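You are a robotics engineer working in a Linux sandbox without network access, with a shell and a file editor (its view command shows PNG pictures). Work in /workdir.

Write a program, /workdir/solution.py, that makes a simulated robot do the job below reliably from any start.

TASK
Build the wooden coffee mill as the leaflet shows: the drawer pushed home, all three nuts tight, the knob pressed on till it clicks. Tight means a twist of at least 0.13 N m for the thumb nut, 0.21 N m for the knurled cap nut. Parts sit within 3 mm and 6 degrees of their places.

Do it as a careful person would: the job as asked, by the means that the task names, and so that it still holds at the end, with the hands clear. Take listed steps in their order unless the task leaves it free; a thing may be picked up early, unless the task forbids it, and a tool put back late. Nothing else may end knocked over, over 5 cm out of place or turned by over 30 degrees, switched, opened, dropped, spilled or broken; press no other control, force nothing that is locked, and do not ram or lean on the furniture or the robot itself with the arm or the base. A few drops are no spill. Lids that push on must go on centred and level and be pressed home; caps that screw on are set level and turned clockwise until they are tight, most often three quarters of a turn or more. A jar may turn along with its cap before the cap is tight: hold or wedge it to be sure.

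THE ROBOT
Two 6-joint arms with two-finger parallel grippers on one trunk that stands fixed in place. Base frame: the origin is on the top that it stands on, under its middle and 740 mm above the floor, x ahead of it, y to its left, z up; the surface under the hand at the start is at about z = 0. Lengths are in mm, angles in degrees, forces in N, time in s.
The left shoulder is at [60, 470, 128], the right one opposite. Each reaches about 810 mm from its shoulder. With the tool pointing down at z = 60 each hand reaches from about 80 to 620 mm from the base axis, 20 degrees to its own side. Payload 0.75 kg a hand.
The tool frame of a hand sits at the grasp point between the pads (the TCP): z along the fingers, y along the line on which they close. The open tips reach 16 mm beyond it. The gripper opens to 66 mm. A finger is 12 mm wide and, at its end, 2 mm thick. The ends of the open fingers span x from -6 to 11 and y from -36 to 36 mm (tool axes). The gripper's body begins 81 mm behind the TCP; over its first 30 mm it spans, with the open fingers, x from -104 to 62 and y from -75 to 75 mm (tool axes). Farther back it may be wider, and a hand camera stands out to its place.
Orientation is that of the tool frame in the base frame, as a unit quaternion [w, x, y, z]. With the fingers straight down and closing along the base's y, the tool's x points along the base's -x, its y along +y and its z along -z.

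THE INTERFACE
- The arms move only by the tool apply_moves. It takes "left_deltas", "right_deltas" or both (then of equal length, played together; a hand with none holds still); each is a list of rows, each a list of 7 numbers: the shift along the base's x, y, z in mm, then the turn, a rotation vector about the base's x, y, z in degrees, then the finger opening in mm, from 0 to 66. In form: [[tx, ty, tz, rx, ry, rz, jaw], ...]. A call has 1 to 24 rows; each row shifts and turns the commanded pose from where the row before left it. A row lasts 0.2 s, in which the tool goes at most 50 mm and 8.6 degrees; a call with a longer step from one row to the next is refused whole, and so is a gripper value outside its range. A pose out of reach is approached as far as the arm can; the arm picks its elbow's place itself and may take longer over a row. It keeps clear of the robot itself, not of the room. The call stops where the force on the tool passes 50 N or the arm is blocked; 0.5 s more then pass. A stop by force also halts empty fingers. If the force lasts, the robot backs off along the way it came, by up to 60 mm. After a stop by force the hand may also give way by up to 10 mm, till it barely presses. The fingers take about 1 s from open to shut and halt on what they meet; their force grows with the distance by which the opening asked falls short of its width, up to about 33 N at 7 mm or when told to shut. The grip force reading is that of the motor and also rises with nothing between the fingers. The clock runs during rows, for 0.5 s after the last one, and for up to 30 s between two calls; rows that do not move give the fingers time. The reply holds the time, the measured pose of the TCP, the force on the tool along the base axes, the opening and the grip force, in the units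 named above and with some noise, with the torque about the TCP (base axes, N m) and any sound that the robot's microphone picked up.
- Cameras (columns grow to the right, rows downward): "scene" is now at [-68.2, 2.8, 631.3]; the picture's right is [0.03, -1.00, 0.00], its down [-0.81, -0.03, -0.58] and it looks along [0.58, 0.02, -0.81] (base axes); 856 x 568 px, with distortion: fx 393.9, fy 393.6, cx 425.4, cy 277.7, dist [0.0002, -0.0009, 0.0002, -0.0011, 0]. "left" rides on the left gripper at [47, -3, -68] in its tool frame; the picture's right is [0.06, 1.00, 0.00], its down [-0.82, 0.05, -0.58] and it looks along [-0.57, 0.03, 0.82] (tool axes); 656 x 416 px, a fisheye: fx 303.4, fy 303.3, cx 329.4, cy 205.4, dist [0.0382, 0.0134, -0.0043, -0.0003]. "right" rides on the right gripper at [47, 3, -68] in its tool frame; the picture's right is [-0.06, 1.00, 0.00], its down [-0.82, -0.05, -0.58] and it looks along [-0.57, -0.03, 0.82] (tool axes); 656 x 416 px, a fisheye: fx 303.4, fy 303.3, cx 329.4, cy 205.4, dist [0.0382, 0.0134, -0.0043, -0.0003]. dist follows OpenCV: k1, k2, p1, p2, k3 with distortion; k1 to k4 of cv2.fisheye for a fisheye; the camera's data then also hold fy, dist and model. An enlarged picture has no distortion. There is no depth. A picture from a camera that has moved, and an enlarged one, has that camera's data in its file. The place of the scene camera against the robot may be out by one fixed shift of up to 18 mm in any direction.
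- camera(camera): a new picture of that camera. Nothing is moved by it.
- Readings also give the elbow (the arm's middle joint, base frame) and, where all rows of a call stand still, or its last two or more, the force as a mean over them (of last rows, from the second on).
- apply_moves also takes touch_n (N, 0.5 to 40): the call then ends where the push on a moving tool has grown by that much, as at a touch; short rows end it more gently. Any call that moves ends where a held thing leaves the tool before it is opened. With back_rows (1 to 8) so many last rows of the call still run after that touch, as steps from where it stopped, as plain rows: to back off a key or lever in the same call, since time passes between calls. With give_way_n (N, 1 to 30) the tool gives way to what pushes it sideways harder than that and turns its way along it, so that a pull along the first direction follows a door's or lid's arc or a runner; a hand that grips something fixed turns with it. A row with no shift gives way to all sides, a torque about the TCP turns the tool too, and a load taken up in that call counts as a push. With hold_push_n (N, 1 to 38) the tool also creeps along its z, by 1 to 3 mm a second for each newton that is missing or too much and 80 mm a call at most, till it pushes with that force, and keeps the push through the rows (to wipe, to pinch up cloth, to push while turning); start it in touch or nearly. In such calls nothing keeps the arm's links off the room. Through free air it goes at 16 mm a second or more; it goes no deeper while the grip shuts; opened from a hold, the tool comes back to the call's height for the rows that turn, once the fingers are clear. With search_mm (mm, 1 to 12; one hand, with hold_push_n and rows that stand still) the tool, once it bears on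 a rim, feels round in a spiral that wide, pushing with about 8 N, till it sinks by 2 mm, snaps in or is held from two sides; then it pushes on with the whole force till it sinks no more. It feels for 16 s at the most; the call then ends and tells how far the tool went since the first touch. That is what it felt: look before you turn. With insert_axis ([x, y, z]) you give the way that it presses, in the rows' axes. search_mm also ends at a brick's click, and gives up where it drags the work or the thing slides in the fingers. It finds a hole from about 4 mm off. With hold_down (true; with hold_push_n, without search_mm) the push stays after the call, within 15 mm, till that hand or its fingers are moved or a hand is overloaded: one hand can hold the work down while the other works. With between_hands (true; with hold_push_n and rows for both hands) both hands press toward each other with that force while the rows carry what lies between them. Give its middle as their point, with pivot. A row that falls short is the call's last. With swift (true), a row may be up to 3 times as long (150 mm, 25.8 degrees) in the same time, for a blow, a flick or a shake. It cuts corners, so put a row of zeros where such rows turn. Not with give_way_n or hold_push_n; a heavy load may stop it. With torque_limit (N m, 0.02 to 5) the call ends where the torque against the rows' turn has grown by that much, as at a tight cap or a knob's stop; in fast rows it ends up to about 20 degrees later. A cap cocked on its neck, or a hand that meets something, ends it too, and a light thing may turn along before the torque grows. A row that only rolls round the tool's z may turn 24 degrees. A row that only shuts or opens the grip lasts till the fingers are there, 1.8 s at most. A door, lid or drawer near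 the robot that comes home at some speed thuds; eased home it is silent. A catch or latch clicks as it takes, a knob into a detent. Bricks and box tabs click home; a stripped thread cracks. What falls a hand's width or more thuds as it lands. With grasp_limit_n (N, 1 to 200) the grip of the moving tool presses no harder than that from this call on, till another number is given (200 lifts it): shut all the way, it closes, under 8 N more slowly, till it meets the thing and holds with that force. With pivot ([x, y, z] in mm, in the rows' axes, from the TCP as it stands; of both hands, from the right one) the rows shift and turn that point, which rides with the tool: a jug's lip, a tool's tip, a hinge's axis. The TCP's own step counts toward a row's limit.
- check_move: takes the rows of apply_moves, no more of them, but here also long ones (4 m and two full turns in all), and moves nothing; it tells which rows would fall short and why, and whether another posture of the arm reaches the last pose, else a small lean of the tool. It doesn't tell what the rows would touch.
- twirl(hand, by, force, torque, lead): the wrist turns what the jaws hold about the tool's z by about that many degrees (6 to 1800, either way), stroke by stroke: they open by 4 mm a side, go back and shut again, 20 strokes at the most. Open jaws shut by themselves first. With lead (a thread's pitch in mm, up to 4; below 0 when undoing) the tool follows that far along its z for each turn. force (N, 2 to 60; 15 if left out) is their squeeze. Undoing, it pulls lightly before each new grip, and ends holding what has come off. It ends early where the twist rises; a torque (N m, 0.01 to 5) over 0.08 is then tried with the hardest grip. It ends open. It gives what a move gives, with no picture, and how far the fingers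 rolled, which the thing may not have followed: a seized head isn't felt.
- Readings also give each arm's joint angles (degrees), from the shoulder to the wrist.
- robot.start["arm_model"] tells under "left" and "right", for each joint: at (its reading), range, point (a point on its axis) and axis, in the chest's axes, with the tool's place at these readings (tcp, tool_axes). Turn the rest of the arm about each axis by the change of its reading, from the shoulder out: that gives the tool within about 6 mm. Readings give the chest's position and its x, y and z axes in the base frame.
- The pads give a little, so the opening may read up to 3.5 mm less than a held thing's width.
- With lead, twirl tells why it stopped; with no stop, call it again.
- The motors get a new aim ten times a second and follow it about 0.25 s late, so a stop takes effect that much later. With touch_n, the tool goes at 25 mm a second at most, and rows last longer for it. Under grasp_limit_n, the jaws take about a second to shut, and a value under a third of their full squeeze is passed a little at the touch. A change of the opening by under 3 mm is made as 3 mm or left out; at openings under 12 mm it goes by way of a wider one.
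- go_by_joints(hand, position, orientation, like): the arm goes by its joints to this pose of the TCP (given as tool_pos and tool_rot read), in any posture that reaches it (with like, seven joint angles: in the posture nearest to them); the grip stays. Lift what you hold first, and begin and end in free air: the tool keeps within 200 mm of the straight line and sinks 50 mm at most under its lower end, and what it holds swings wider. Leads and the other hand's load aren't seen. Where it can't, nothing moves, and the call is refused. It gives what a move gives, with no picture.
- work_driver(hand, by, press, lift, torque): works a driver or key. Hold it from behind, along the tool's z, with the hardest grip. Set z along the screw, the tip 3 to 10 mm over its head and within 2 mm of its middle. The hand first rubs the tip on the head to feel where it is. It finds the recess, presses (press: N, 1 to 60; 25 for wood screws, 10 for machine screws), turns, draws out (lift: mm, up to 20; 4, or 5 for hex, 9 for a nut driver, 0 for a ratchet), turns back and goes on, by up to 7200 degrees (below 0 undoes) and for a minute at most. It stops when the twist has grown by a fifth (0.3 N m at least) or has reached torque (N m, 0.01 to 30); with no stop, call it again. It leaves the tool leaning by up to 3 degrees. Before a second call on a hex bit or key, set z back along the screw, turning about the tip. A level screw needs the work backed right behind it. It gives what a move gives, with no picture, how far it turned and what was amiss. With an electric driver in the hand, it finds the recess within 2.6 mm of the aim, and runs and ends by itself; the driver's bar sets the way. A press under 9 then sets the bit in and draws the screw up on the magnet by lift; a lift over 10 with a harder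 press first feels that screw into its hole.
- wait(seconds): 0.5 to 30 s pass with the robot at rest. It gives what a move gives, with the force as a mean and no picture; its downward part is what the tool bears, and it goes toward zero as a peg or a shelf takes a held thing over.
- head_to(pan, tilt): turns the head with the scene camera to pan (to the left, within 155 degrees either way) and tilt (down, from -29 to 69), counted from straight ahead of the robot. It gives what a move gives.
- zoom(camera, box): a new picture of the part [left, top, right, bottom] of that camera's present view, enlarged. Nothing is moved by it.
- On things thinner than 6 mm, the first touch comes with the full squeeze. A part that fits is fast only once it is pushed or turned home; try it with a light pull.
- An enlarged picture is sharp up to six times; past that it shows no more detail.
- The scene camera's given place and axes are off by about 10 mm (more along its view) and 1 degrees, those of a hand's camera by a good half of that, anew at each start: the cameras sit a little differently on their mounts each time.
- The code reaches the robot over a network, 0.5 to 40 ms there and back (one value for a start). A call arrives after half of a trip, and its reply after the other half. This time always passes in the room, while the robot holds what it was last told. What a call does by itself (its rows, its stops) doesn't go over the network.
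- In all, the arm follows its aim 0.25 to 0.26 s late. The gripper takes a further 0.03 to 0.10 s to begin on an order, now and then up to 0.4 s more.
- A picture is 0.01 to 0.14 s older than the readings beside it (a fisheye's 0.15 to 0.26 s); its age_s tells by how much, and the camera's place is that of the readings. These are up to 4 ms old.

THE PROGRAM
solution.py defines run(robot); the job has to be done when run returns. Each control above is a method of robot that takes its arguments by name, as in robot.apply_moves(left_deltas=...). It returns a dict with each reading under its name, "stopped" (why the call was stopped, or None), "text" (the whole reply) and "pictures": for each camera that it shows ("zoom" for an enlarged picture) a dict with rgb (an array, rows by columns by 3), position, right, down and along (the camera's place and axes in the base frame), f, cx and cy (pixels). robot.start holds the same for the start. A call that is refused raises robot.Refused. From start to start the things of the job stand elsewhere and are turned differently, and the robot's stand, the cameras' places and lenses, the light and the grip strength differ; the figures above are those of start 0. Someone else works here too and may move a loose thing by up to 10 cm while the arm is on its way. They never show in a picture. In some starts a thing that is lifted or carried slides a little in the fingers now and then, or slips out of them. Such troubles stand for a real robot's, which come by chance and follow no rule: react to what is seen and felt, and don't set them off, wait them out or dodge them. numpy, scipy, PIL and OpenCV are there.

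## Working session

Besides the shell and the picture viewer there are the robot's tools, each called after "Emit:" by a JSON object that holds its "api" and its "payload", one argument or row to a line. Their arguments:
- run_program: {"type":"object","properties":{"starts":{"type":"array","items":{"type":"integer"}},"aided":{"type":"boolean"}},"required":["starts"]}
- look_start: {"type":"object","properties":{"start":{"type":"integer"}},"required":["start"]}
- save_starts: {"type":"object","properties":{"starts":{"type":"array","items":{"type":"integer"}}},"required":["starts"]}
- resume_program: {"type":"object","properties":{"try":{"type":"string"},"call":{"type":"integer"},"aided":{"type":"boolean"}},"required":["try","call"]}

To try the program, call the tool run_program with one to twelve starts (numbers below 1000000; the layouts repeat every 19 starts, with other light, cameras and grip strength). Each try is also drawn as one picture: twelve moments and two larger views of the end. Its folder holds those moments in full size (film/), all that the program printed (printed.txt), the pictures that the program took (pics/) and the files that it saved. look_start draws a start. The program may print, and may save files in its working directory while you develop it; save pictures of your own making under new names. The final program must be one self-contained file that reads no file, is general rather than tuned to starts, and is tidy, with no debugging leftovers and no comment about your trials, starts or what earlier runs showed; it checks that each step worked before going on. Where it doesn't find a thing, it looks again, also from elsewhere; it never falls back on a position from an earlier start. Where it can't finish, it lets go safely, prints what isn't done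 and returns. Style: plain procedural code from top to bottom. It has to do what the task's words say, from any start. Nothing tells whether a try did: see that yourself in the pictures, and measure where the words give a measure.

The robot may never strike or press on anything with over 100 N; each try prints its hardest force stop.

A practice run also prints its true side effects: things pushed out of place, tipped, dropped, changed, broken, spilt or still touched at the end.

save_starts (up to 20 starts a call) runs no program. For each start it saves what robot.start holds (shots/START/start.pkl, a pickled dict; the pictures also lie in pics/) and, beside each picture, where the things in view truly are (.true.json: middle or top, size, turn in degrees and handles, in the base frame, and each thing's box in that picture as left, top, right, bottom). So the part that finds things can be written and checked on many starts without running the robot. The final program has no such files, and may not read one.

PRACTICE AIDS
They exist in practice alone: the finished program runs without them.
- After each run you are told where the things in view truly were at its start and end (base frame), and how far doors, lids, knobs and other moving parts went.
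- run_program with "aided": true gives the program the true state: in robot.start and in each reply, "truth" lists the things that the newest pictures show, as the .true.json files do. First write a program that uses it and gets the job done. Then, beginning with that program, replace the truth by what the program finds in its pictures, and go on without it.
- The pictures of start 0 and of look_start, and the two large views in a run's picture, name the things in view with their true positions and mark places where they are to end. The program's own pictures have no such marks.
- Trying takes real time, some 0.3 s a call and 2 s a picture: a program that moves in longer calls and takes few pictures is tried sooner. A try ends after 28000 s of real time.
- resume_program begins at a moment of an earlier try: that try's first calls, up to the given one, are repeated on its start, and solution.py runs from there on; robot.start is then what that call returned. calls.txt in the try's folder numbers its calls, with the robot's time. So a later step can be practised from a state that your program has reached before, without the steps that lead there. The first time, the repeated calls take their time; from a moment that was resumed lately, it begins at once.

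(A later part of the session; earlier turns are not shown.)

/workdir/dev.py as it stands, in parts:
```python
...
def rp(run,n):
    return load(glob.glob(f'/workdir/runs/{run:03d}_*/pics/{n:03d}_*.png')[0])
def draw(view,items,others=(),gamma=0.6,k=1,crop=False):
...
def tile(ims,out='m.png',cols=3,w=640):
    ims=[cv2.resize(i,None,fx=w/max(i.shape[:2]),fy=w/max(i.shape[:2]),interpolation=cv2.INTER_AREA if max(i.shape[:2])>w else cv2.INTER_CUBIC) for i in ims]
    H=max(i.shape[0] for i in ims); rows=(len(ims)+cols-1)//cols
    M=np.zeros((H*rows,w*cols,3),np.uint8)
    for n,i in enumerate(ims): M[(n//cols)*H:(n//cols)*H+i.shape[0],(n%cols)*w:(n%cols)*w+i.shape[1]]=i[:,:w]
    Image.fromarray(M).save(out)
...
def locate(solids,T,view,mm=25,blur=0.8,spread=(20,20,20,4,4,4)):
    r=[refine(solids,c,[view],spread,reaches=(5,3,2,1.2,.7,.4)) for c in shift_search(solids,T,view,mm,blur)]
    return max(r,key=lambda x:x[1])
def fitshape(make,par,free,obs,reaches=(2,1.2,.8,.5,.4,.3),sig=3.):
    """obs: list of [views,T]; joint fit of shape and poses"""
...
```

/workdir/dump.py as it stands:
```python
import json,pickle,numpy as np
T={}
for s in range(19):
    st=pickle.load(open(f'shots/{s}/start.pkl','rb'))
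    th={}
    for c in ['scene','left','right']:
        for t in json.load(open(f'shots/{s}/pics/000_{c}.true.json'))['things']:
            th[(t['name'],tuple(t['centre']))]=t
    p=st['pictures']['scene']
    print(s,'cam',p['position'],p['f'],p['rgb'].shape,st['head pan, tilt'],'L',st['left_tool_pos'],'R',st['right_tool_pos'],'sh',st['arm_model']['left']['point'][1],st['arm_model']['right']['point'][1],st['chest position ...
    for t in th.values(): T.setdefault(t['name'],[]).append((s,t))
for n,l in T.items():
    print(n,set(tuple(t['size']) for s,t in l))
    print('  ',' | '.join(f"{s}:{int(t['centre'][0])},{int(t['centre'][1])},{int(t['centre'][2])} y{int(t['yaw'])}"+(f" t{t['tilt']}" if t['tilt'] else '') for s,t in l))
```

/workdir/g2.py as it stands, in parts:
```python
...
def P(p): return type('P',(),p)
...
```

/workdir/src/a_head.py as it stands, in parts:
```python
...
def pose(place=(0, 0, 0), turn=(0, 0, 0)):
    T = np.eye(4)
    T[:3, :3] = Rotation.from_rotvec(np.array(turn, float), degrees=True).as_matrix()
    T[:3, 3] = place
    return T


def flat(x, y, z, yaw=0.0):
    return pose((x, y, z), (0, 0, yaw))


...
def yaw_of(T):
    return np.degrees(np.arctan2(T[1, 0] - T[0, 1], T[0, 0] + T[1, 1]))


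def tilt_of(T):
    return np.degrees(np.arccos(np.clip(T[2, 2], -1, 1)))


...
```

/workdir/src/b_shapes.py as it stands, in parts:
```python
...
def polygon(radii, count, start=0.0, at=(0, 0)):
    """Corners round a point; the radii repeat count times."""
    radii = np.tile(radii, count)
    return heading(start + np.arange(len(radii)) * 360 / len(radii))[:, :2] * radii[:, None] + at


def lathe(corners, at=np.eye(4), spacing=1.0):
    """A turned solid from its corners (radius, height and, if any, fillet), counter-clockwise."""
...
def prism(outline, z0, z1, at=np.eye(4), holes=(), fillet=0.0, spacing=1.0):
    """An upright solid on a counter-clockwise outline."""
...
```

View /workdir/start0/pics/000_scene.png

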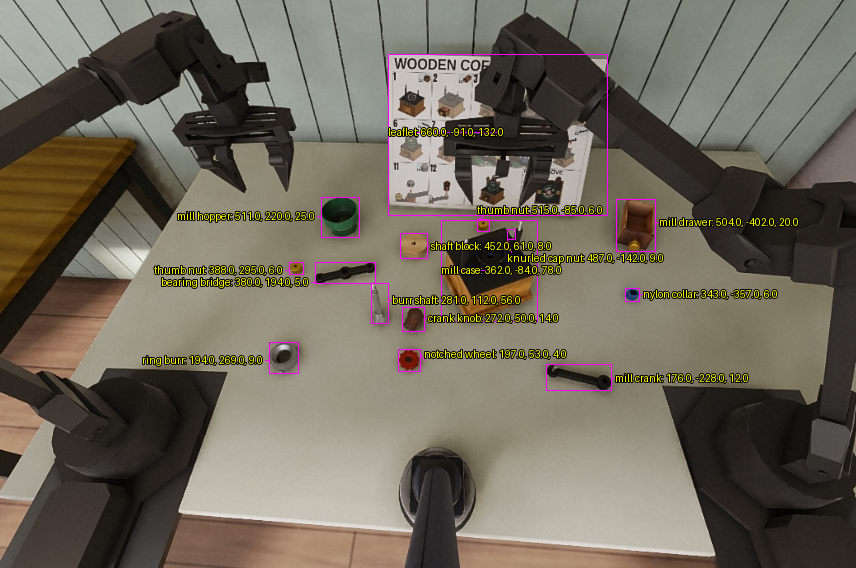

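```bash
cd /workdir && python3 dump.py; ls runs/*; cat shots/0/pics/000_scene.true.json | head -80
```

```text
0 cam [-68.2   2.8 631.3] 393.9 (568, 856, 3) [1.8, 54.5] L [372.1, 274.7, 247.7] R [344.5, -73.7, 246.1] sh [60.0, 470.0, 0.0] [60.0, -470.0, 0.0] [0.1, -0.0, 128.2] 303.4 (416, 656, 3)
1 cam [-76.  -11.8 624.3] 412.6 (568, 856, 3) [-8.0, 59.0] L [327.7, 130.0, 270.5] R [329.3, -125.5, 239.9] sh [60.0, 470.0, 0.0] [60.0, -470.0, 0.0] [0.0, 0.1, 128.1] 303.4 (416, 656, 3)
2 cam [-85.9   1.2 615.6] 330.0 (568, 856, 3) [0.9, 65.3] L [344.3, 236.5, 242.3] R [347.5, -61.3, 241.3] sh [60.0, 470.0, 0.0] [60.0, -470.0, 0.0] [0.1, 0.2, 128.0] 303.4 (416, 656, 3)
3 cam [-74.3  -5.6 625.4] 385.6 (568, 856, 3) [-3.7, 58.3] L [316.7, 465.4, 295.5] R [394.9, -468.9, 203.0] sh [60.0, 470.0, 0.0] [60.0, -470.0, 0.0] [-0.1, 0.1, 128.1] 303.4 (416, 656, 3)
4 cam [-83.3 -10.9 618.1] 392.0 (568, 856, 3) [-8.1, 63.4] L [319.7, 149.7, 274.5] R [327.8, -130.5, 238.7] sh [60.0, 470.0, 0.0] [60.0, -470.0, 0.0] [-0.1, -0.0, 127.9] 303.4 (416, 656, 3)
5 cam [-79.9  16.6 621.7] 342.9 (568, 856, 3) [11.7, 60.8] L [311.5, 166.4, 285.0] R [280.3, -67.6, 278.1] sh [60.0, 470.0, 0.0] [60.0, -470.0, 0.0] [0.0, -0.0, 127.9] 303.4 (416, 656, 3)
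6 cam [-71.4   6.6 628.3] 429.9 (568, 856, 3) [4.2, 56.4] L [278.3, 219.5, 320.0] R [350.2, -44.7, 241.0] sh [60.0, 470.0, 0.0] [60.0, -470.0, 0.0] [-0.0, 0.1, 128.1] 303.4 (416, 656, 3)
7 cam [-80.2  11.8 620.7] 394.7 (568, 856, 3) [8.4, 61.5] L [403.0, 353.5, 265.1] R [288.3, -18.8, 239.5] sh [60.0, 470.0, 0.0] [60.0, -470.0, 0.0] [-0.1, 0.1, 128.0] 303.4 (416, 656, 3)
8 cam [-93.7  14.6 611.4] 447.3 (568, 856, 3) [12.5, 68.8] L [315.8, 338.8, 316.8] R [288.5, -18.0, 242.0] sh [60.0, 470.0, 0.0] [60.0, -470.0, 0.0] [0.0, -0.0, 128.2] 303.4 (416, 656, 3)
9 cam [-75.3  13.9 625.3] 377.6 (568, 856, 3) [9.3, 58.3] L [287.2, 206.5, 284.4] R [287.9, -10.2, 243.0] sh [60.0, 470.0, 0.0] [60.0, -470.0, 0.0] [0.1, -0.1, 127.9] 303.4 (416, 656, 3)
10 cam [-73.3  17.  627.7] 388.3 (568, 856, 3) [11.1, 56.8] L [316.9, 155.8, 245.3] R [306.8, -173.9, 245.1] sh [60.0, 470.0, 0.0] [60.0, -470.0, 0.0] [-0.1, -0.0, 128.1] 303.4 (416, 656, 3)
11 cam [-85.2  -9.  616.5] 362.0 (568, 856, 3) [-6.9, 64.6] L [357.9, 412.6, 316.3] R [300.1, -469.8, 324.5] sh [60.0, 470.0, 0.0] [60.0, -470.0, 0.0] [-0.1, -0.1, 128.1] 303.4 (416, 656, 3)
12 cam [-92.2  -3.4 611.3] 357.0 (568, 856, 3) [-2.8, 68.8] L [347.0, 232.5, 245.7] R [349.8, -46.8, 243.4] sh [60.0, 470.0, 0.0] [60.0, -470.0, 0.0] [0.1, -0.0, 128.0] 303.4 (416, 656, 3)
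13 cam [-86.  -41.9 624.6] 458.0 (568, 856, 3) [-29.5, 58.9] L [343.0, 80.3, 238.3] R [317.0, -153.6, 239.8] sh [60.0, 470.0, 0.0] [60.0, -470.0, 0.0] [0.1, -0.1, 127.9] 303.4 (416, 656, 3)
14 cam [-91.7  10.5 612.1] 445.1 (568, 856, 3) [8.7, 68.1] L [294.0, 447.1, 265.7] R [394.9, -468.8, 202.3] sh [60.0, 470.0, 0.0] [60.0, -470.0, 0.0] [0.1, 0.0, 127.8] 303.4 (416, 656, 3)
15 cam [-87.7 -11.9 615. ] 405.2 (568, 856, 3) [-9.4, 65.8] L [341.5, 87.3, 244.9] R [315.6, -157.9, 245.5] sh [60.0, 470.0, 0.0] [60.0, -470.0, 0.0] [-0.2, -0.1, 128.0] 303.4 (416, 656, 3)
16 cam [-71.4  26.7 632. ] 378.9 (568, 856, 3) [16.8, 54.1] L [298.3, 190.7, 303.3] R [284.2, -50.6, 269.5] sh [60.0, 470.0, 0.0] [60.0, -470.0, 0.0] [-0.1, 0.1, 128.0] 303.4 (416, 656, 3)
17 cam [-62.6  -8.9 638.2] 419.1 (568, 856, 3) [-5.2, 50.3] L [314.7, 159.6, 274.8] R [275.2, -84.4, 284.9] sh [60.0, 470.0, 0.0] [60.0, -470.0, 0.0] [-0.0, 0.1, 127.7] 303.4 (416, 656, 3)
18 cam [-73.5  10.7 626.5] 446.7 (568, 856, 3) [7.0, 57.5] L [309.9, 169.8, 247.1] R [331.7, -119.9, 246.3] sh [60.0, 470.0, 0.0] [60.0, -470.0, 0.0] [-0.1, 0.1, 127.9] 303.4 (416, 656, 3)
mill case {(136.0, 128.0, 156.0)}
   0:362,-84,78 y114 | 1:301,-37,73 y-100 | 2:353,4,73 y-104 | 3:258,25,74 y-90 | 4:283,98,70 y-109 | 5:253,22,72 y-92 | 6:310,79,74 y-99 | 7:350,-44,71 y-98 | 8:10,131,75 y93 | 9:392,51,76 y171 | 10:193,-47,76 y76 | 11:219,46,71 y-120 | 12:255,41,77 y-100 | 13:351,-136,72 y-98 | 14:214,66,72 y-75 | 15:234,-46,78 y-93 | 16:355,43,69 y166 | 17:345,-25,76 y62 | 18:300,10,77 y-99
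burr shaft {(30.0, 30.0, 111.0)}
   0:281,112,56 y138 | 1:83,108,50 y-167 | 2:165,131,50 y-166 | 3:417,13,52 y77 | 4:378,-143,48 y95 | 5:385,-27,50 y-30 | 6:451,13,52 y-21 | 7:391,167,49 y-159 | 8:-101,74,53 y-11 | 9:208,332,53 y-87 | 10:232,91,54 y86 | 11:262,-89,57 y121 | 12:376,171,55 y175 | 13:157,-209,49 y-136 | 14:98,-50,49 y147 | 15:302,-158,55 y27 | 16:202,132,47 y45 | 17:172,90,54 y42 | 18:138,285,55 y-136
ring burr {(44.0, 53.0, 19.0)}
   0:194,269,9 y91 | 1:338,248,4 y170 | 2:410,223,4 y71 | 3:237,299,5 y-114 | 4:350,287,2 y-151 | 5:180,262,4 y-159 | 6:465,257,6 y146 | 7:432,455,3 y6 | 8:-127,152,7 y-3 | 9:314,450,7 y-11 | 10:426,-20,7 y-87 | 11:527,184,2 y119 | 12:93,135,9 y-148 | 13:479,-179,3 y106 | 14:118,252,3 y-175 | 15:77,-91,9 y90 | 16:224,380,1 y76 | 17:279,339,8 y73 | 18:169,377,9 y-34
mill hopper {(76.0, 76.0, 50.0)}
   0:511,220,25 y-118 | 1:478,229,20 y-78 | 2:357,414,20 y90 | 3:137,293,21 y180 | 4:502,252,17 y163 | 5:310,262,19 y-118 | 6:439,436,21 y-38 | 7:427,353,18 y29 | 8:146,-295,22 y-1 | 9:353,314,23 y166 | 10:380,266,23 y154 | 11:525,317,18 y161 | 12:270,284,24 y121 | 13:458,65,19 y-11 | 14:257,430,19 y29 | 15:74,251,25 y-30 | 16:339,373,16 y13 | 17:401,260,23 y-106 | 18:281,393,24 y45
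bearing bridge {(118.0, 25.0, 10.0)}
   0:380,194,5 y107 | 1:165,-2,0 y139 | 2:154,-39,0 y97 | 3:79,187,1 y23 | 4:88,93,-3 y-30 | 5:362,335,-1 y-12 | 6:209,417,1 y-120 | 7:94,228,-2 y80 | 8:36,-80,2 y-5 | 9:257,227,3 y170 | 10:102,219,3 y105 | 11:373,200,-2 y-41 | 12:155,230,4 y-94 | 13:168,-1,-1 y-20 | 14:3,295,-1 y-108 | 15:239,129,5 y86 | 16:123,278,-4 y164 | 17:216,202,3 y-14 | 18:127,70,4 y-105
nylon collar {(20.0, 20.0, 13.0)}
   0:343,-357,6 y-111 | 1:317,94,1 y-74 | 2:210,58,1 y-100 | 3:334,-123,2 y-49 | 4:143,-343,-1 y-37 | 5:107,-90,1 y6 | 6:142,247,3 y34 | 7:242,44,0 y-44 | 8:226,407,4 y117 | 9:146,106,4 y67 | 10:344,-29,4 y-71 | 11:226,-196,-1 y76 | 12:395,102,6 y-12 | 13:364,-37,0 y113 | 14:194,-265,0 y-140 | 15:78,-161,6 y-110 | 16:312,-103,-2 y-41 | 17:469,-267,5 y-15 | 18:174,-123,6 y81
notched wheel {(35.0, 35.0, 9.0)}
   0:197,53,4 y173 | 1:156,-95,-1 y166 | 2:513,77,-1 y-146 | 3:107,61,0 y146 | 4:94,-219,-3 y-13 | 5:307,-210,-1 y-23 | 6:409,-205,1 y-142 | 7:162,77,-2 y102 | 8:104,28,2 y-3 | 9:452,-217,2 y36 | 10:300,104,2 y150 | 11:266,-99,-3 y58 | 12:404,5,4 y-167 | 13:219,-76,-2 y-93 | 14:225,-68,-2 y125 | 15:242,-216,4 y0 | 16:317,-211,-4 y7 | 17:209,-154,3 y166 | 18:472,60,4 y-127
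mill crank {(101.0, 22.0, 25.0)}
   0:176,-228,12 y77 | 1:259,-141,7 y-177 | 2:339,-300,7 y158 | 3:257,-133,8 y82 | 4:316,-104,5 y66 | 5:132,-171,7 y124 | 6:118,-15,9 y60 | 7:341,-186,6 y12 | 8:-63,314,10 y165 | 9:229,81,10 y-35 | 10:322,-252,10 y-165 | 11:260,-310,5 y92 | 12:254,-190,12 y124 | 13:330,-311,6 y-166 | 14:308,-78,6 y123 | 15:362,-224,12 y-108 | 16:394,-115,4 y86 | 17:166,-30,11 y94 | 18:456,-141,12 y131
mill drawer {(58.0, 124.0, 40.0)}
   0:504,-402,20 y-108 | 1:349,-273,15 y1 | 2:103,-203,15 y-112 | 3:71,-280,16 y-117 | 4:459,-283,12 y57 | 5:210,-282,14 y174 | 6:178,-325,16 y-65 | 7:158,-294,13 y102 | 8:179,284,17 y71 | 9:71,-265,18 y170 | 10:171,-256,18 y-106 | 11:34,-131,13 y-123 | 12:281,-327,19 y104 | 13:253,-463,14 y54 | 14:70,-158,14 y-102 | 15:218,-424,20 y36 | 16:530,-255,11 y-4 | 17:232,-324,18 y54 | 18:212,-268,19 y60
thumb nut {(21.0, 21.0, 13.0)}
   0:388,295,6 y55 | 0:515,-85,6 y-132 | 1:574,317,1 y-109 | 1:140,198,1 y-82 | 2:534,230,1 y40 | 2:348,243,1 y-163 | 3:335,352,2 y-8 | 3:448,93,2 y152 | 4:512,99,-1 y-123 | 4:267,303,-1 y131 | 5:149,347,1 y-84 | 5:349,125,1 y92 | 6:226,178,3 y0 | 6:273,261,3 y9 | 7:488,238,0 y30 | 7:610,177,0 y-162 | 8:229,45,4 y56 | 8:185,-141,4 y76 | 9:291,518,4 y13 | 9:73,132,4 y102 | 10:353,23,4 y-173 | 10:215,183,4 y-17 | 11:228,416,-1 y-21 | 11:432,36,-1 y-2 | 12:7,104,6 y-145 | 12:135,337,6 y28 | 13:254,112,0 y-112 | 13:267,49,0 y172 | 14:163,184,0 y-161 | 14:210,268,0 y146 | 15:189,84,6 y-65 | 15:395,368,6 y-85 | 16:250,170,-2 y70 | 16:483,349,-2 y-139 | 17:343,168,5 y81 | 17:564,324,5 y154 | 18:470,153,6 y-166 | 18:354,503,6 y130
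knurled cap nut {(22.0, 22.0, 19.0)}
   0:487,-142,9 y137 | 1:134,-271,4 y64 | 2:534,-91,4 y-149 | 3:81,-39,5 y-59 | 4:330,-296,2 y-113 | 5:389,-350,4 y-66 | 6:394,-39,6 y120 | 7:130,-22,3 y128 | 8:-168,245,7 y144 | 9:292,-216,7 y141 | 10:511,-290,7 y146 | 11:159,-109,2 y-169 | 12:56,65,9 y-58 | 13:427,-359,3 y146 | 14:344,-230,3 y150 | 15:396,-11,9 y-1 | 16:247,-59,1 y-133 | 17:447,-166,8 y-48 | 18:314,-209,9 y-176
crank knob {(30.0, 30.0, 38.0)}
   0:272,50,14 y156 t82 | 1:212,-409,9 y32 t82 | 2:231,-362,9 y-105 t82 | 3:121,-104,10 y164 t82 | 4:156,-136,6 y92 t82 | 5:327,-313,8 y160 t82 | 6:319,-74,10 y148 t82 | 7:291,166,7 y106 t82 | 8:124,181,11 y35 t82 | 9:339,-67,12 y-97 t82 | 10:285,-335,12 y-141 t82 | 11:122,114,7 y-75 t82 | 12:413,-171,13 y92 t82 | 13:488,-98,8 y33 t82 | 14:102,168,8 y176 t82 | 15:138,-190,14 y-149 t82 | 16:249,-164,5 y-136 t82 | 17:390,-170,12 y95 t82 | 18:363,-302,13 y160 t82
shaft block {(54.0, 54.0, 16.0)}
   0:452,61,8 y-92 | 1:423,77,3 y-100 | 2:431,149,3 y-88 | 3:346,171,4 y-80 | 4:443,166,0 y-97 | 5:401,99,21 y-101 t90 | 6:401,189,4 y-104 t180 | 7:459,145,1 y-94 | 8:-96,-27,5 y95 t180 | 9:387,188,25 y-89 t90 | 10:392,105,25 y-88 t90 | 11:373,112,20 y-120 t90 | 12:314,186,7 y-87 | 13:436,-17,2 y-96 | 14:285,201,2 y-79 | 15:376,87,8 y-91 | 16:395,181,-1 y-85 | 17:426,153,6 y90 t180 | 18:410,241,26 y-82 t90
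leaflet {(420.0, 193.0, 265.0)}
   0:660,-91,132 y-93 | 1:544,-204,127 y-95 | 2:671,9,127 y-89 | 4:657,39,125 y-97 | 5:581,-139,127 y-106 | 6:607,56,129 y-103 | 7:637,-112,126 y-104 | 9:607,37,130 y-90 | 10:583,-27,130 y-84 | 12:538,116,132 y-84 | 13:651,-95,126 y-101 | 14:522,135,126 y-73 | 15:560,-111,132 y-78 | 16:608,91,124 y-73 | 17:632,-92,131 y-85 | 18:622,235,132 y-92
runs/001_start0:
calls.txt
film
film.png
pics
printed.txt
solution.py

runs/003_start0:
calls.txt
film
film.png
log.pkl
pics
printed.txt
solution.py

runs/004_start0:
calls.txt
film
film.png
log.pkl
pics
printed.txt
solution.py

runs/005_start1:
calls.txt
film
film.png
log.pkl
pics
printed.txt
solution.py
{"time_s": 0.0, "things": [{"name": "mill case", "centre": [362.0, -84.0, 78.0], "size": [136.0, 128.0, 156.0], "yaw": 114.0, "tilt": 0, "foot_top_z": [0.0, 156.0], "box": [441, 220, 537, 321]}, {"name": "burr shaft", "centre": [281.0, 112.0, 56.0], "size": [30.0, 30.0, 111.0], "yaw": 138.0, "tilt": 0, "foot_top_z": [0.0, 111.0], "box": [371, 283, 388, 323]}, {"name": "ring burr", "centre": [194.0, 269.0, 9.0], "size": [44.0, 53.0, 19.0], "yaw": 91.0, "tilt": 0, "foot_top_z": [0.0, 19.0], "box": [269, 342, 298, 373]}, {"name": "mill hopper", "centre": [511.0, 220.0, 25.0], "size": [76.0, 76.0, 50.0], "yaw": -118.0, "tilt": 0, "foot_top_z": [0.0, 50.0], "box": [321, 197, 359, 237]}, {"name": "bearing bridge", "centre": [380.0, 194.0, 5.0], "size": [118.0, 25.0, 10.0], "yaw": 107.0, "tilt": 0, "foot_top_z": [0.0, 10.0], "box": [315, 262, 375, 283]}, {"name": "nylon collar", "centre": [343.0, -357.0, 6.0], "size": [20.0, 20.0, 13.0], "yaw": -111.0, "tilt": 0, "foot_top_z": [0.0, 13.0], "box": [625, 288, 639, 301]}, {"name": "notched wheel", "centre": [197.0, 53.0, 4.0], "size": [35.0, 35.0, 9.0], "yaw":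 173.0, "tilt": 0, "foot_top_z": [0.0, 9.0], "box": [398, 349, 420, 371]}, {"name": "mill crank", "centre": [176.0, -228.0, 12.0], "size": [101.0, 22.0, 25.0], "yaw": 77.0, "tilt": 0, "foot_top_z": [0.0, 25.0], "box": [546, 364, 611, 390]}, {"name": "mill drawer", "centre": [504.0, -402.0, 20.0], "size": [58.0, 124.0, 40.0], "yaw": -108.0, "tilt": 0, "foot_top_z": [0.0, 40.0], "box": [616, 199, 655, 251]}, {"name": "thumb nut", "centre": [388.0, 295.0, 6.0], "size": [21.0, 21.0, 13.0], "yaw": 55.0, "tilt": 0, "foot_top_z": [0.0, 13.0], "box": [289, 262, 303, 274]}, {"name": "thumb nut", "centre": [515.0, -85.0, 6.0], "size": [21.0, 21.0, 13.0], "yaw": -132.0, "tilt": 0, "foot_top_z": [0.0, 13.0], "box": [477, 219, 489, 231]}, {"name": "knurled cap nut", "centre": [487.0, -142.0, 9.0], "size": [22.0, 22.0, 19.0], "yaw": 137.0, "tilt": 0, "foot_top_z": [0.0, 19.0], "box": [507, 229, 515, 239]}, {"name": "crank knob", "centre": [272.0, 50.0, 14.0], "size": [30.0, 30.0, 38.0], "yaw": 156.0, "tilt": 82, "foot_top_z": [-4.0, 32.0], "box": [402, 307, 424, 331]}, {"name": "shaft block", "centre": [452.0, 61.0, 8.0], "size": [54.0, 54.0, 16.0], "yaw": -92.0, "tilt": 0, "foot_top_z": [0.0, 16.0], "box": [400, 233, 427, 258]}, {"name": "leaflet", "centre": [660.0, -91.0, 132.0], "size": [420.0, 193.0, 265.0], "yaw": -93.0, "tilt": 0, "foot_top_z": [0.0, 265.0], "box": [388, 54, 607, 215]}]}
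```

```bash
cd /workdir
python3 - <<'E'
from dev import *
ims=[]
for r,n in ((4,161),(4,162),(4,163),(3,110),(3,153),(3,167),(5,396),(4,186),(3,160)):
    v=rp(r,n); ims.append((255*(v['rgb']/255.)**.65).astype(np.uint8))
tile(ims,cols=3,w=560)
E
```

```text
(no output)
```

View /workdir/m.png

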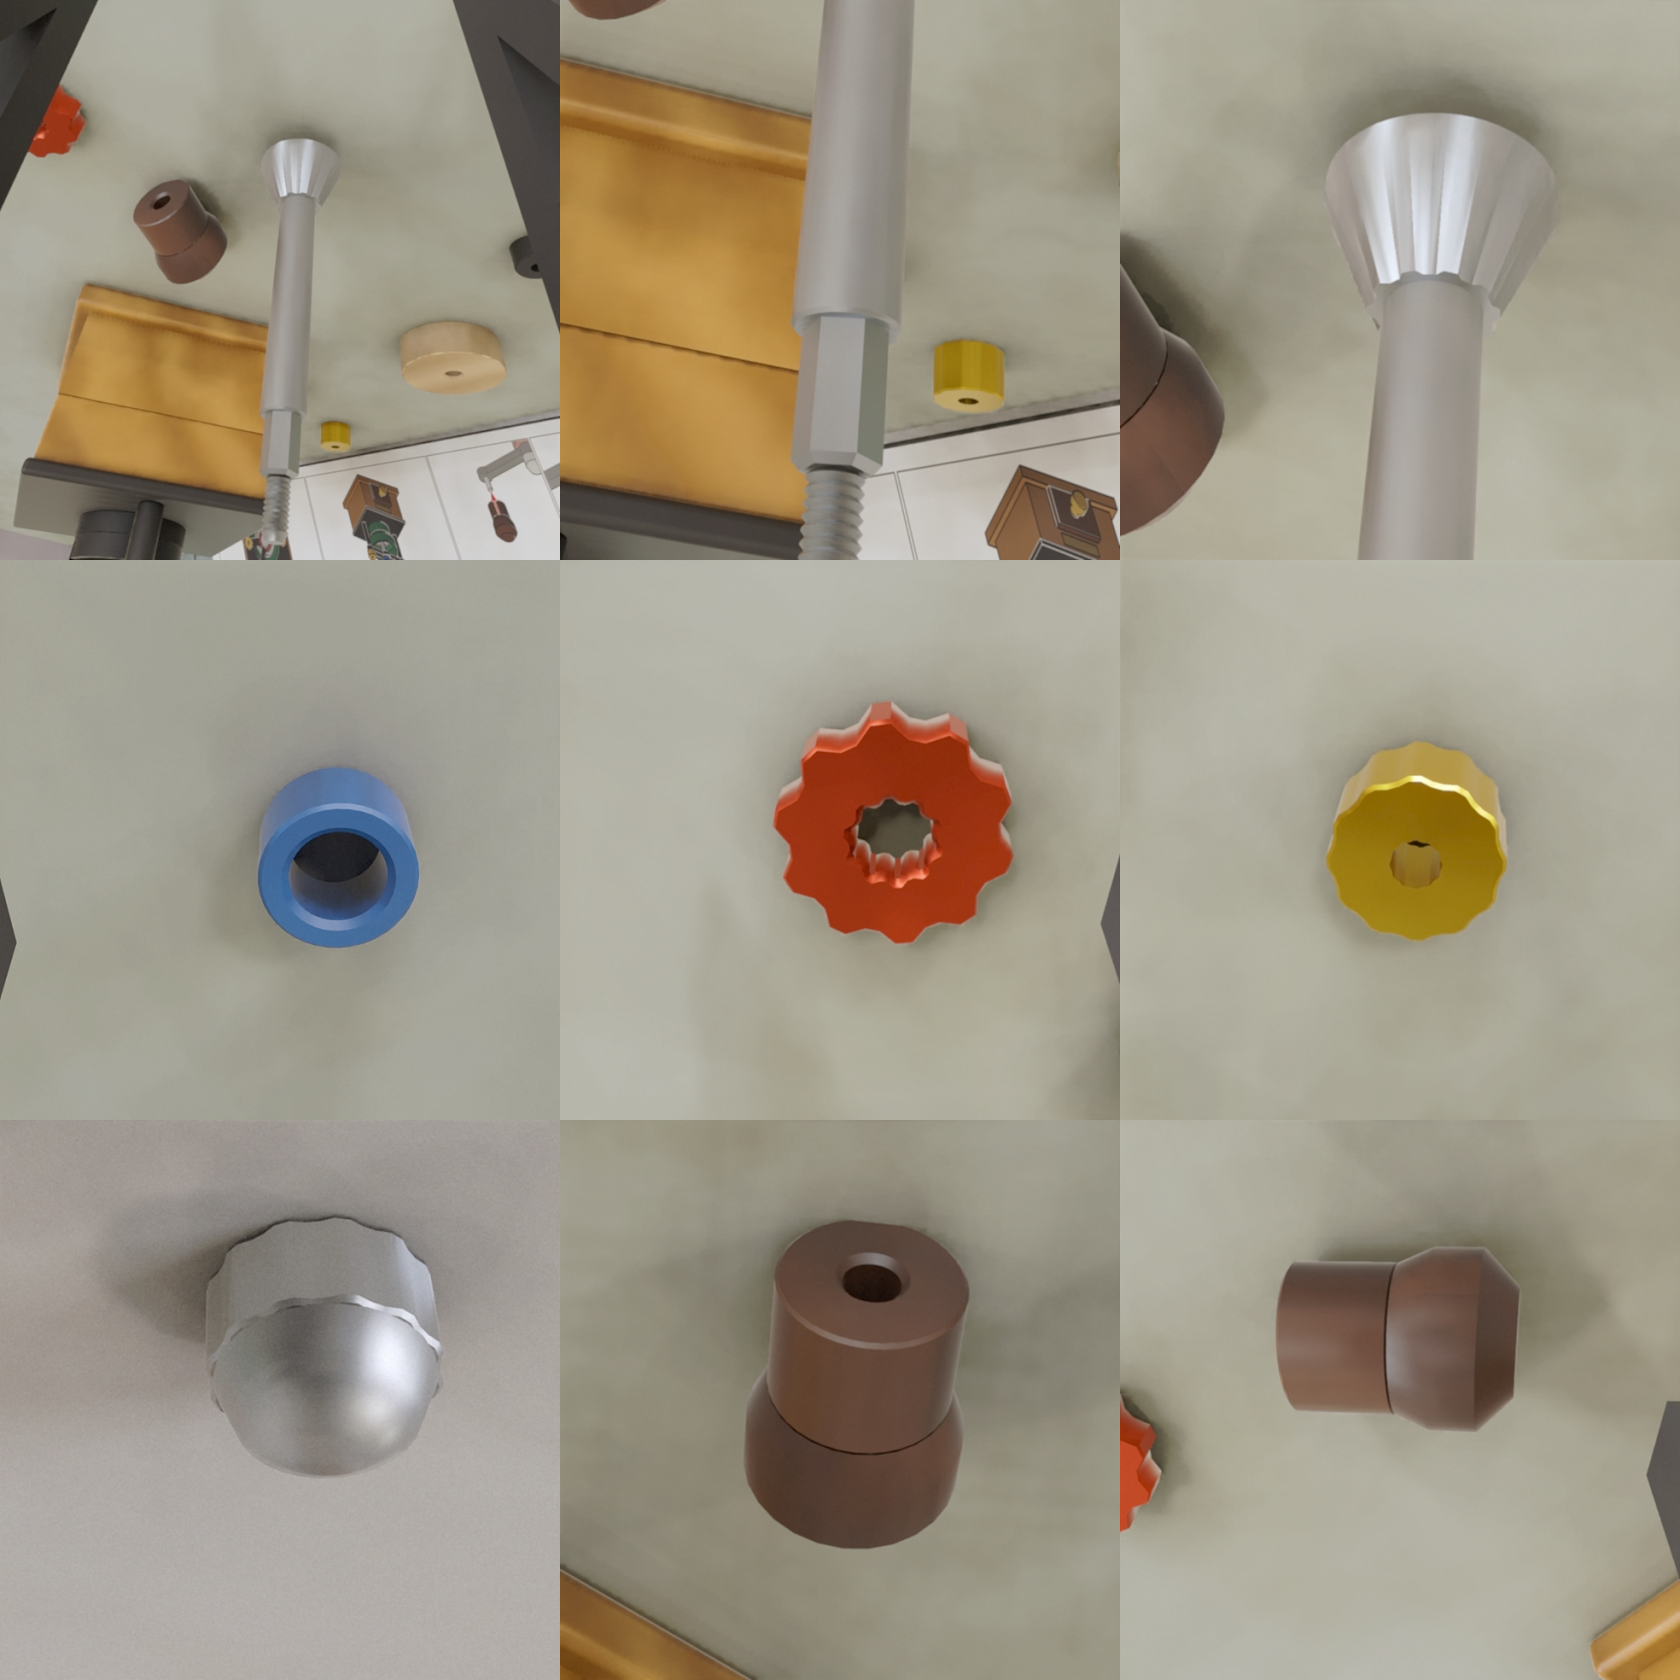

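```bash
cd /workdir && cat > g4.py <<'E'
from g2 import *
def cap(p):
    g=P(p)
    return [prism(polygon([g.ro,g.rv],g.n,g.a),0,g.h,fillet=.3,spacing=.7),lathe([(0,g.h),(g.d0,g.h),(g.d1,g.h+(g.H-g.h)*.38,6),(g.d2,g.h+(g.H-g.h)*.75,6),(g.d3,g.H-.2,6),(0,g.H)],spacing=.7)]
def knob(p):
    g=P(p); return [lathe([(g.hr,12),(g.hr,1),(g.hr+1,0),(g.r-.6,0),(g.r,.6),(g.r,g.z0),(g.R,g.z1,3),(g.R,g.z2),(g.rt,g.h),(0,g.h),(0,12)])]
def best(make,par,T0,v,yaws,mm=25,blur=.6):
    r=[locate(make(par),T0@flat(0,0,0,y),v,mm,blur,(15,15,15,2,2,6)) for y in yaws]
    print([round(x[1],2) for x in r]); return max(r,key=lambda x:x[1])[0]
def go2(make,par,fixed,obs,reaches=(1.5,1.2,.8,.5,.4,.3,.2)):
    print('--',make.__name__)
    par=fitshape(make,par,[k for k in par if k not in fixed],obs,reaches=reaches)
    for o in obs: print(o[1][:3,3],round(yaw_of(o[1]),1),round(tilt_of(o[1]),1))
    return [draw(v,[(make(par),o[1])],crop=True,k=2,gamma=.6) for o in obs for v in o[0]]
if __name__=='__main__':
    ims=[]
    p=dict(ri=6.3,ci=1,ro=10,co=.5,h=13); v=rp(3,110); ims+=go2(collar,p,['ro'],[[[v],best(collar,p,flat(343,-357,0),v,[0])]])
    p=dict(a=0,aw=4,ro=17.5,rv=14.5,h=9,ho=6.6,hi=5.9,ha=0); v=rp(3,153); ims+=go2(wheel,p,['ro','a'],[[[v],best(wheel,p,flat(197,53,0,173),v,[0,18])]])
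    p=dict(ro=10.5,rv=9.8,a=0,h=13,ri=3); v=rp(3,167); ims+=go2(nut,p,['ro','a'],[[[v],best(nut,p,flat(388,295,0,55),v,[0,15])]])
    p=dict(ro=11,rv=10.3,n=14,a=0,h=11,d0=10,d1=9.2,d2=6.5,d3=2,H=19)
    for n in (12,14,16):
        p['n']=n; v=rp(5,396); T=best(cap,p,flat(134,-271,-5,64),v,[0,180/n])
        ims+=go2(cap,p,['ro','a','n'],[[[v],T]])
    p=dict(hr=3.3,r=12,z0=18,R=15,z1=25,z2=32,rt=8,h=38)
    obs=[]
    for v in (rp(4,186),rp(3,160)):
        r=[locate(knob(p),flat(272,50,14,y)@pose(turn=(0,98,0))@flat(0,0,-19),v,25,1.,(15,15,15,5,5,15)) for y in range(0,360,20)]
        obs.append([[v],max(r,key=lambda x:x[1])[0]]); print(obs[-1][1])
    ims+=go2(knob,p,['R'],obs,reaches=(3,2,1.5,1,.7,.5,.3))
    tile(ims,cols=4,w=420)
E
python3 g4.py
```

```text
[np.float64(0.38)]
-- collar
ri=6.13(0.04) ci=0.98(0.05) co=0.48(0.04) h=12.40(0.25)
[ 343.38 -349.99    2.07] 1.5 0.2
[np.float64(0.22), np.float64(0.21)]
-- wheel
aw=4.41(0.17) rv=14.59(0.10) h=8.61(0.22) ho=6.20(0.12) hi=5.98(0.10) ha=-2.36(1.00)
[201.37  60.85  -0.01] 166.8 5.1
[np.float64(0.19), np.float64(0.19)]
-- nut
rv=9.84(0.07) h=11.19(0.28) ri=3.02(0.06)
[382.48 297.25   8.42] 65.6 5.6
[np.float64(0.09), np.float64(0.09)]
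-- cap
rv=10.27(0.11) h=10.27(0.23) d0=9.97(0.09) d1=8.91(0.19) d2=7.44(0.32) d3=1.68(2.95) H=17.61(0.55)
[ 125.57 -275.68    1.93] 77.5 2.7
[np.float64(0.09), np.float64(0.1)]
-- cap
rv=11.03(0.10) h=9.53(0.14) d0=10.46(0.09) d1=9.13(0.15) d2=7.84(0.23) d3=1.66(2.96) H=17.18(0.48)
[ 126.01 -275.      0.96] 83.9 2.1
[np.float64(0.1), np.float64(0.08)]
-- cap
rv=10.34(0.12) h=9.73(0.18) d0=10.41(0.08) d1=9.08(0.15) d2=7.87(0.23) d3=1.69(2.96) H=17.28(0.50)
[ 125.72 -275.64    1.44] 64.2 0.8
[[  0.11   0.43   0.89 257.05]
 [ -0.05   0.9   -0.43  59.9 ]
 [ -0.99   0.     0.12  11.99]
 [  0.     0.     0.     1.  ]]
[[  0.16   0.42   0.89 260.63]
 [  0.02   0.9   -0.43  68.68]
 [ -0.99   0.08   0.14   8.86]
 [  0.     0.     0.     1.  ]]
-- knob
hr=3.84(0.06) r=12.56(0.06) z0=18.25(0.09) z1=25.53(0.35) z2=32.56(0.16) rt=8.98(0.21) h=38.74(0.17)
[259.68  58.85   9.49] -25.7 81.6
[259.84  67.65   5.19] -20.8 82.0
```

View /workdir/m.png

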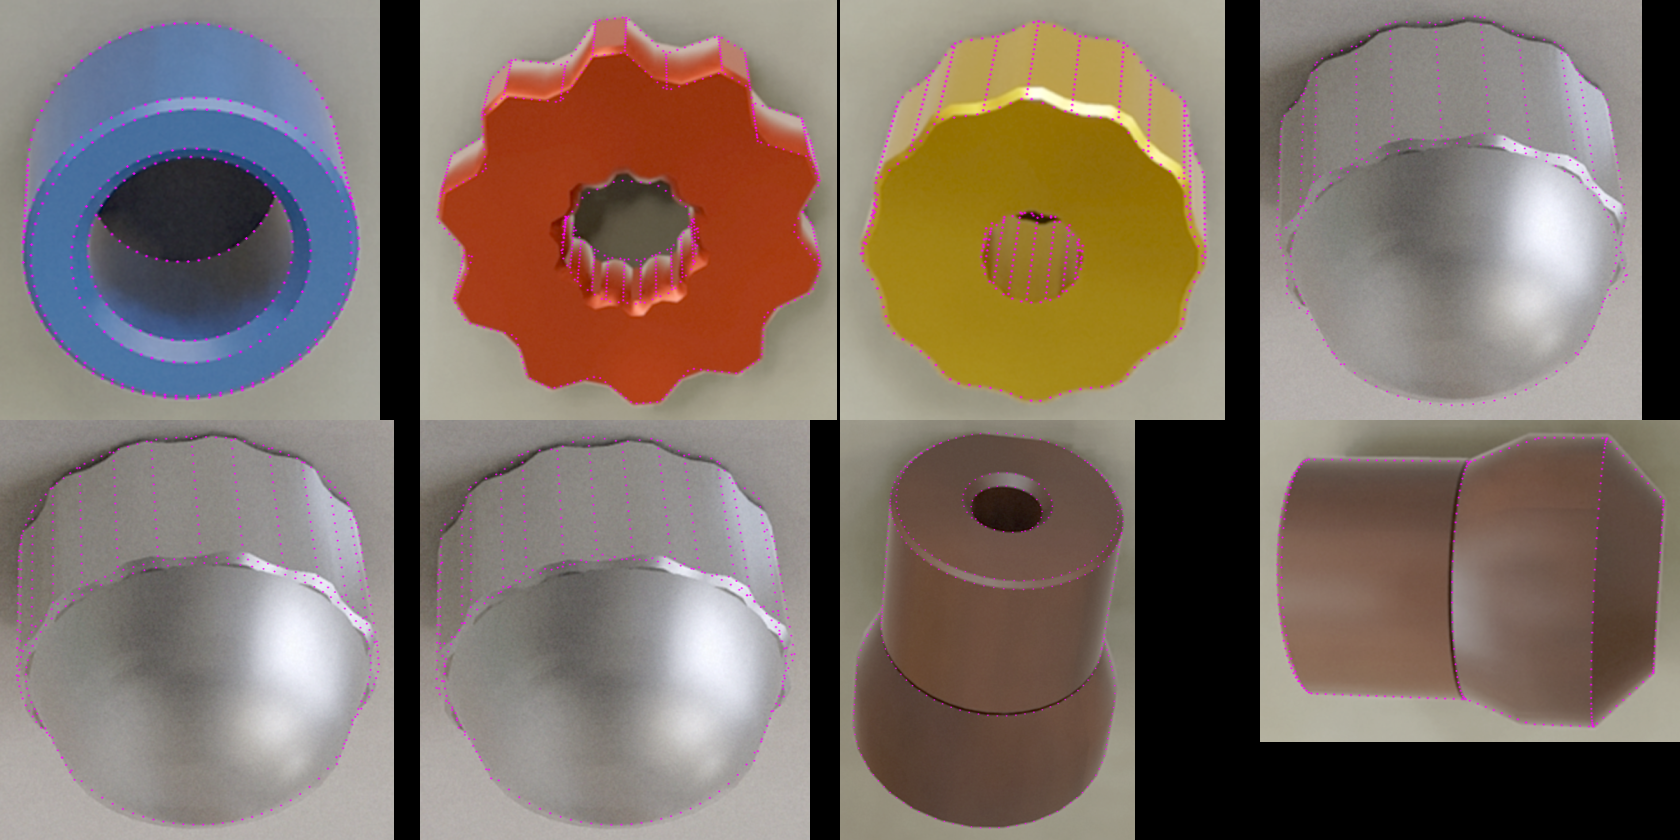

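```bash
cd /workdir && python3 - <<'E'
from dev import *
ims=[]
for r,n in ((4,127),(4,133),(3,103),(4,139),(4,147),(4,148),(5,19),(5,21),(5,26)):
    v=rp(r,n); ims.append((255*(v['rgb']/255.)**.5).astype(np.uint8))
tile(ims,cols=3,w=520)
E
```

```text
(no output)
```

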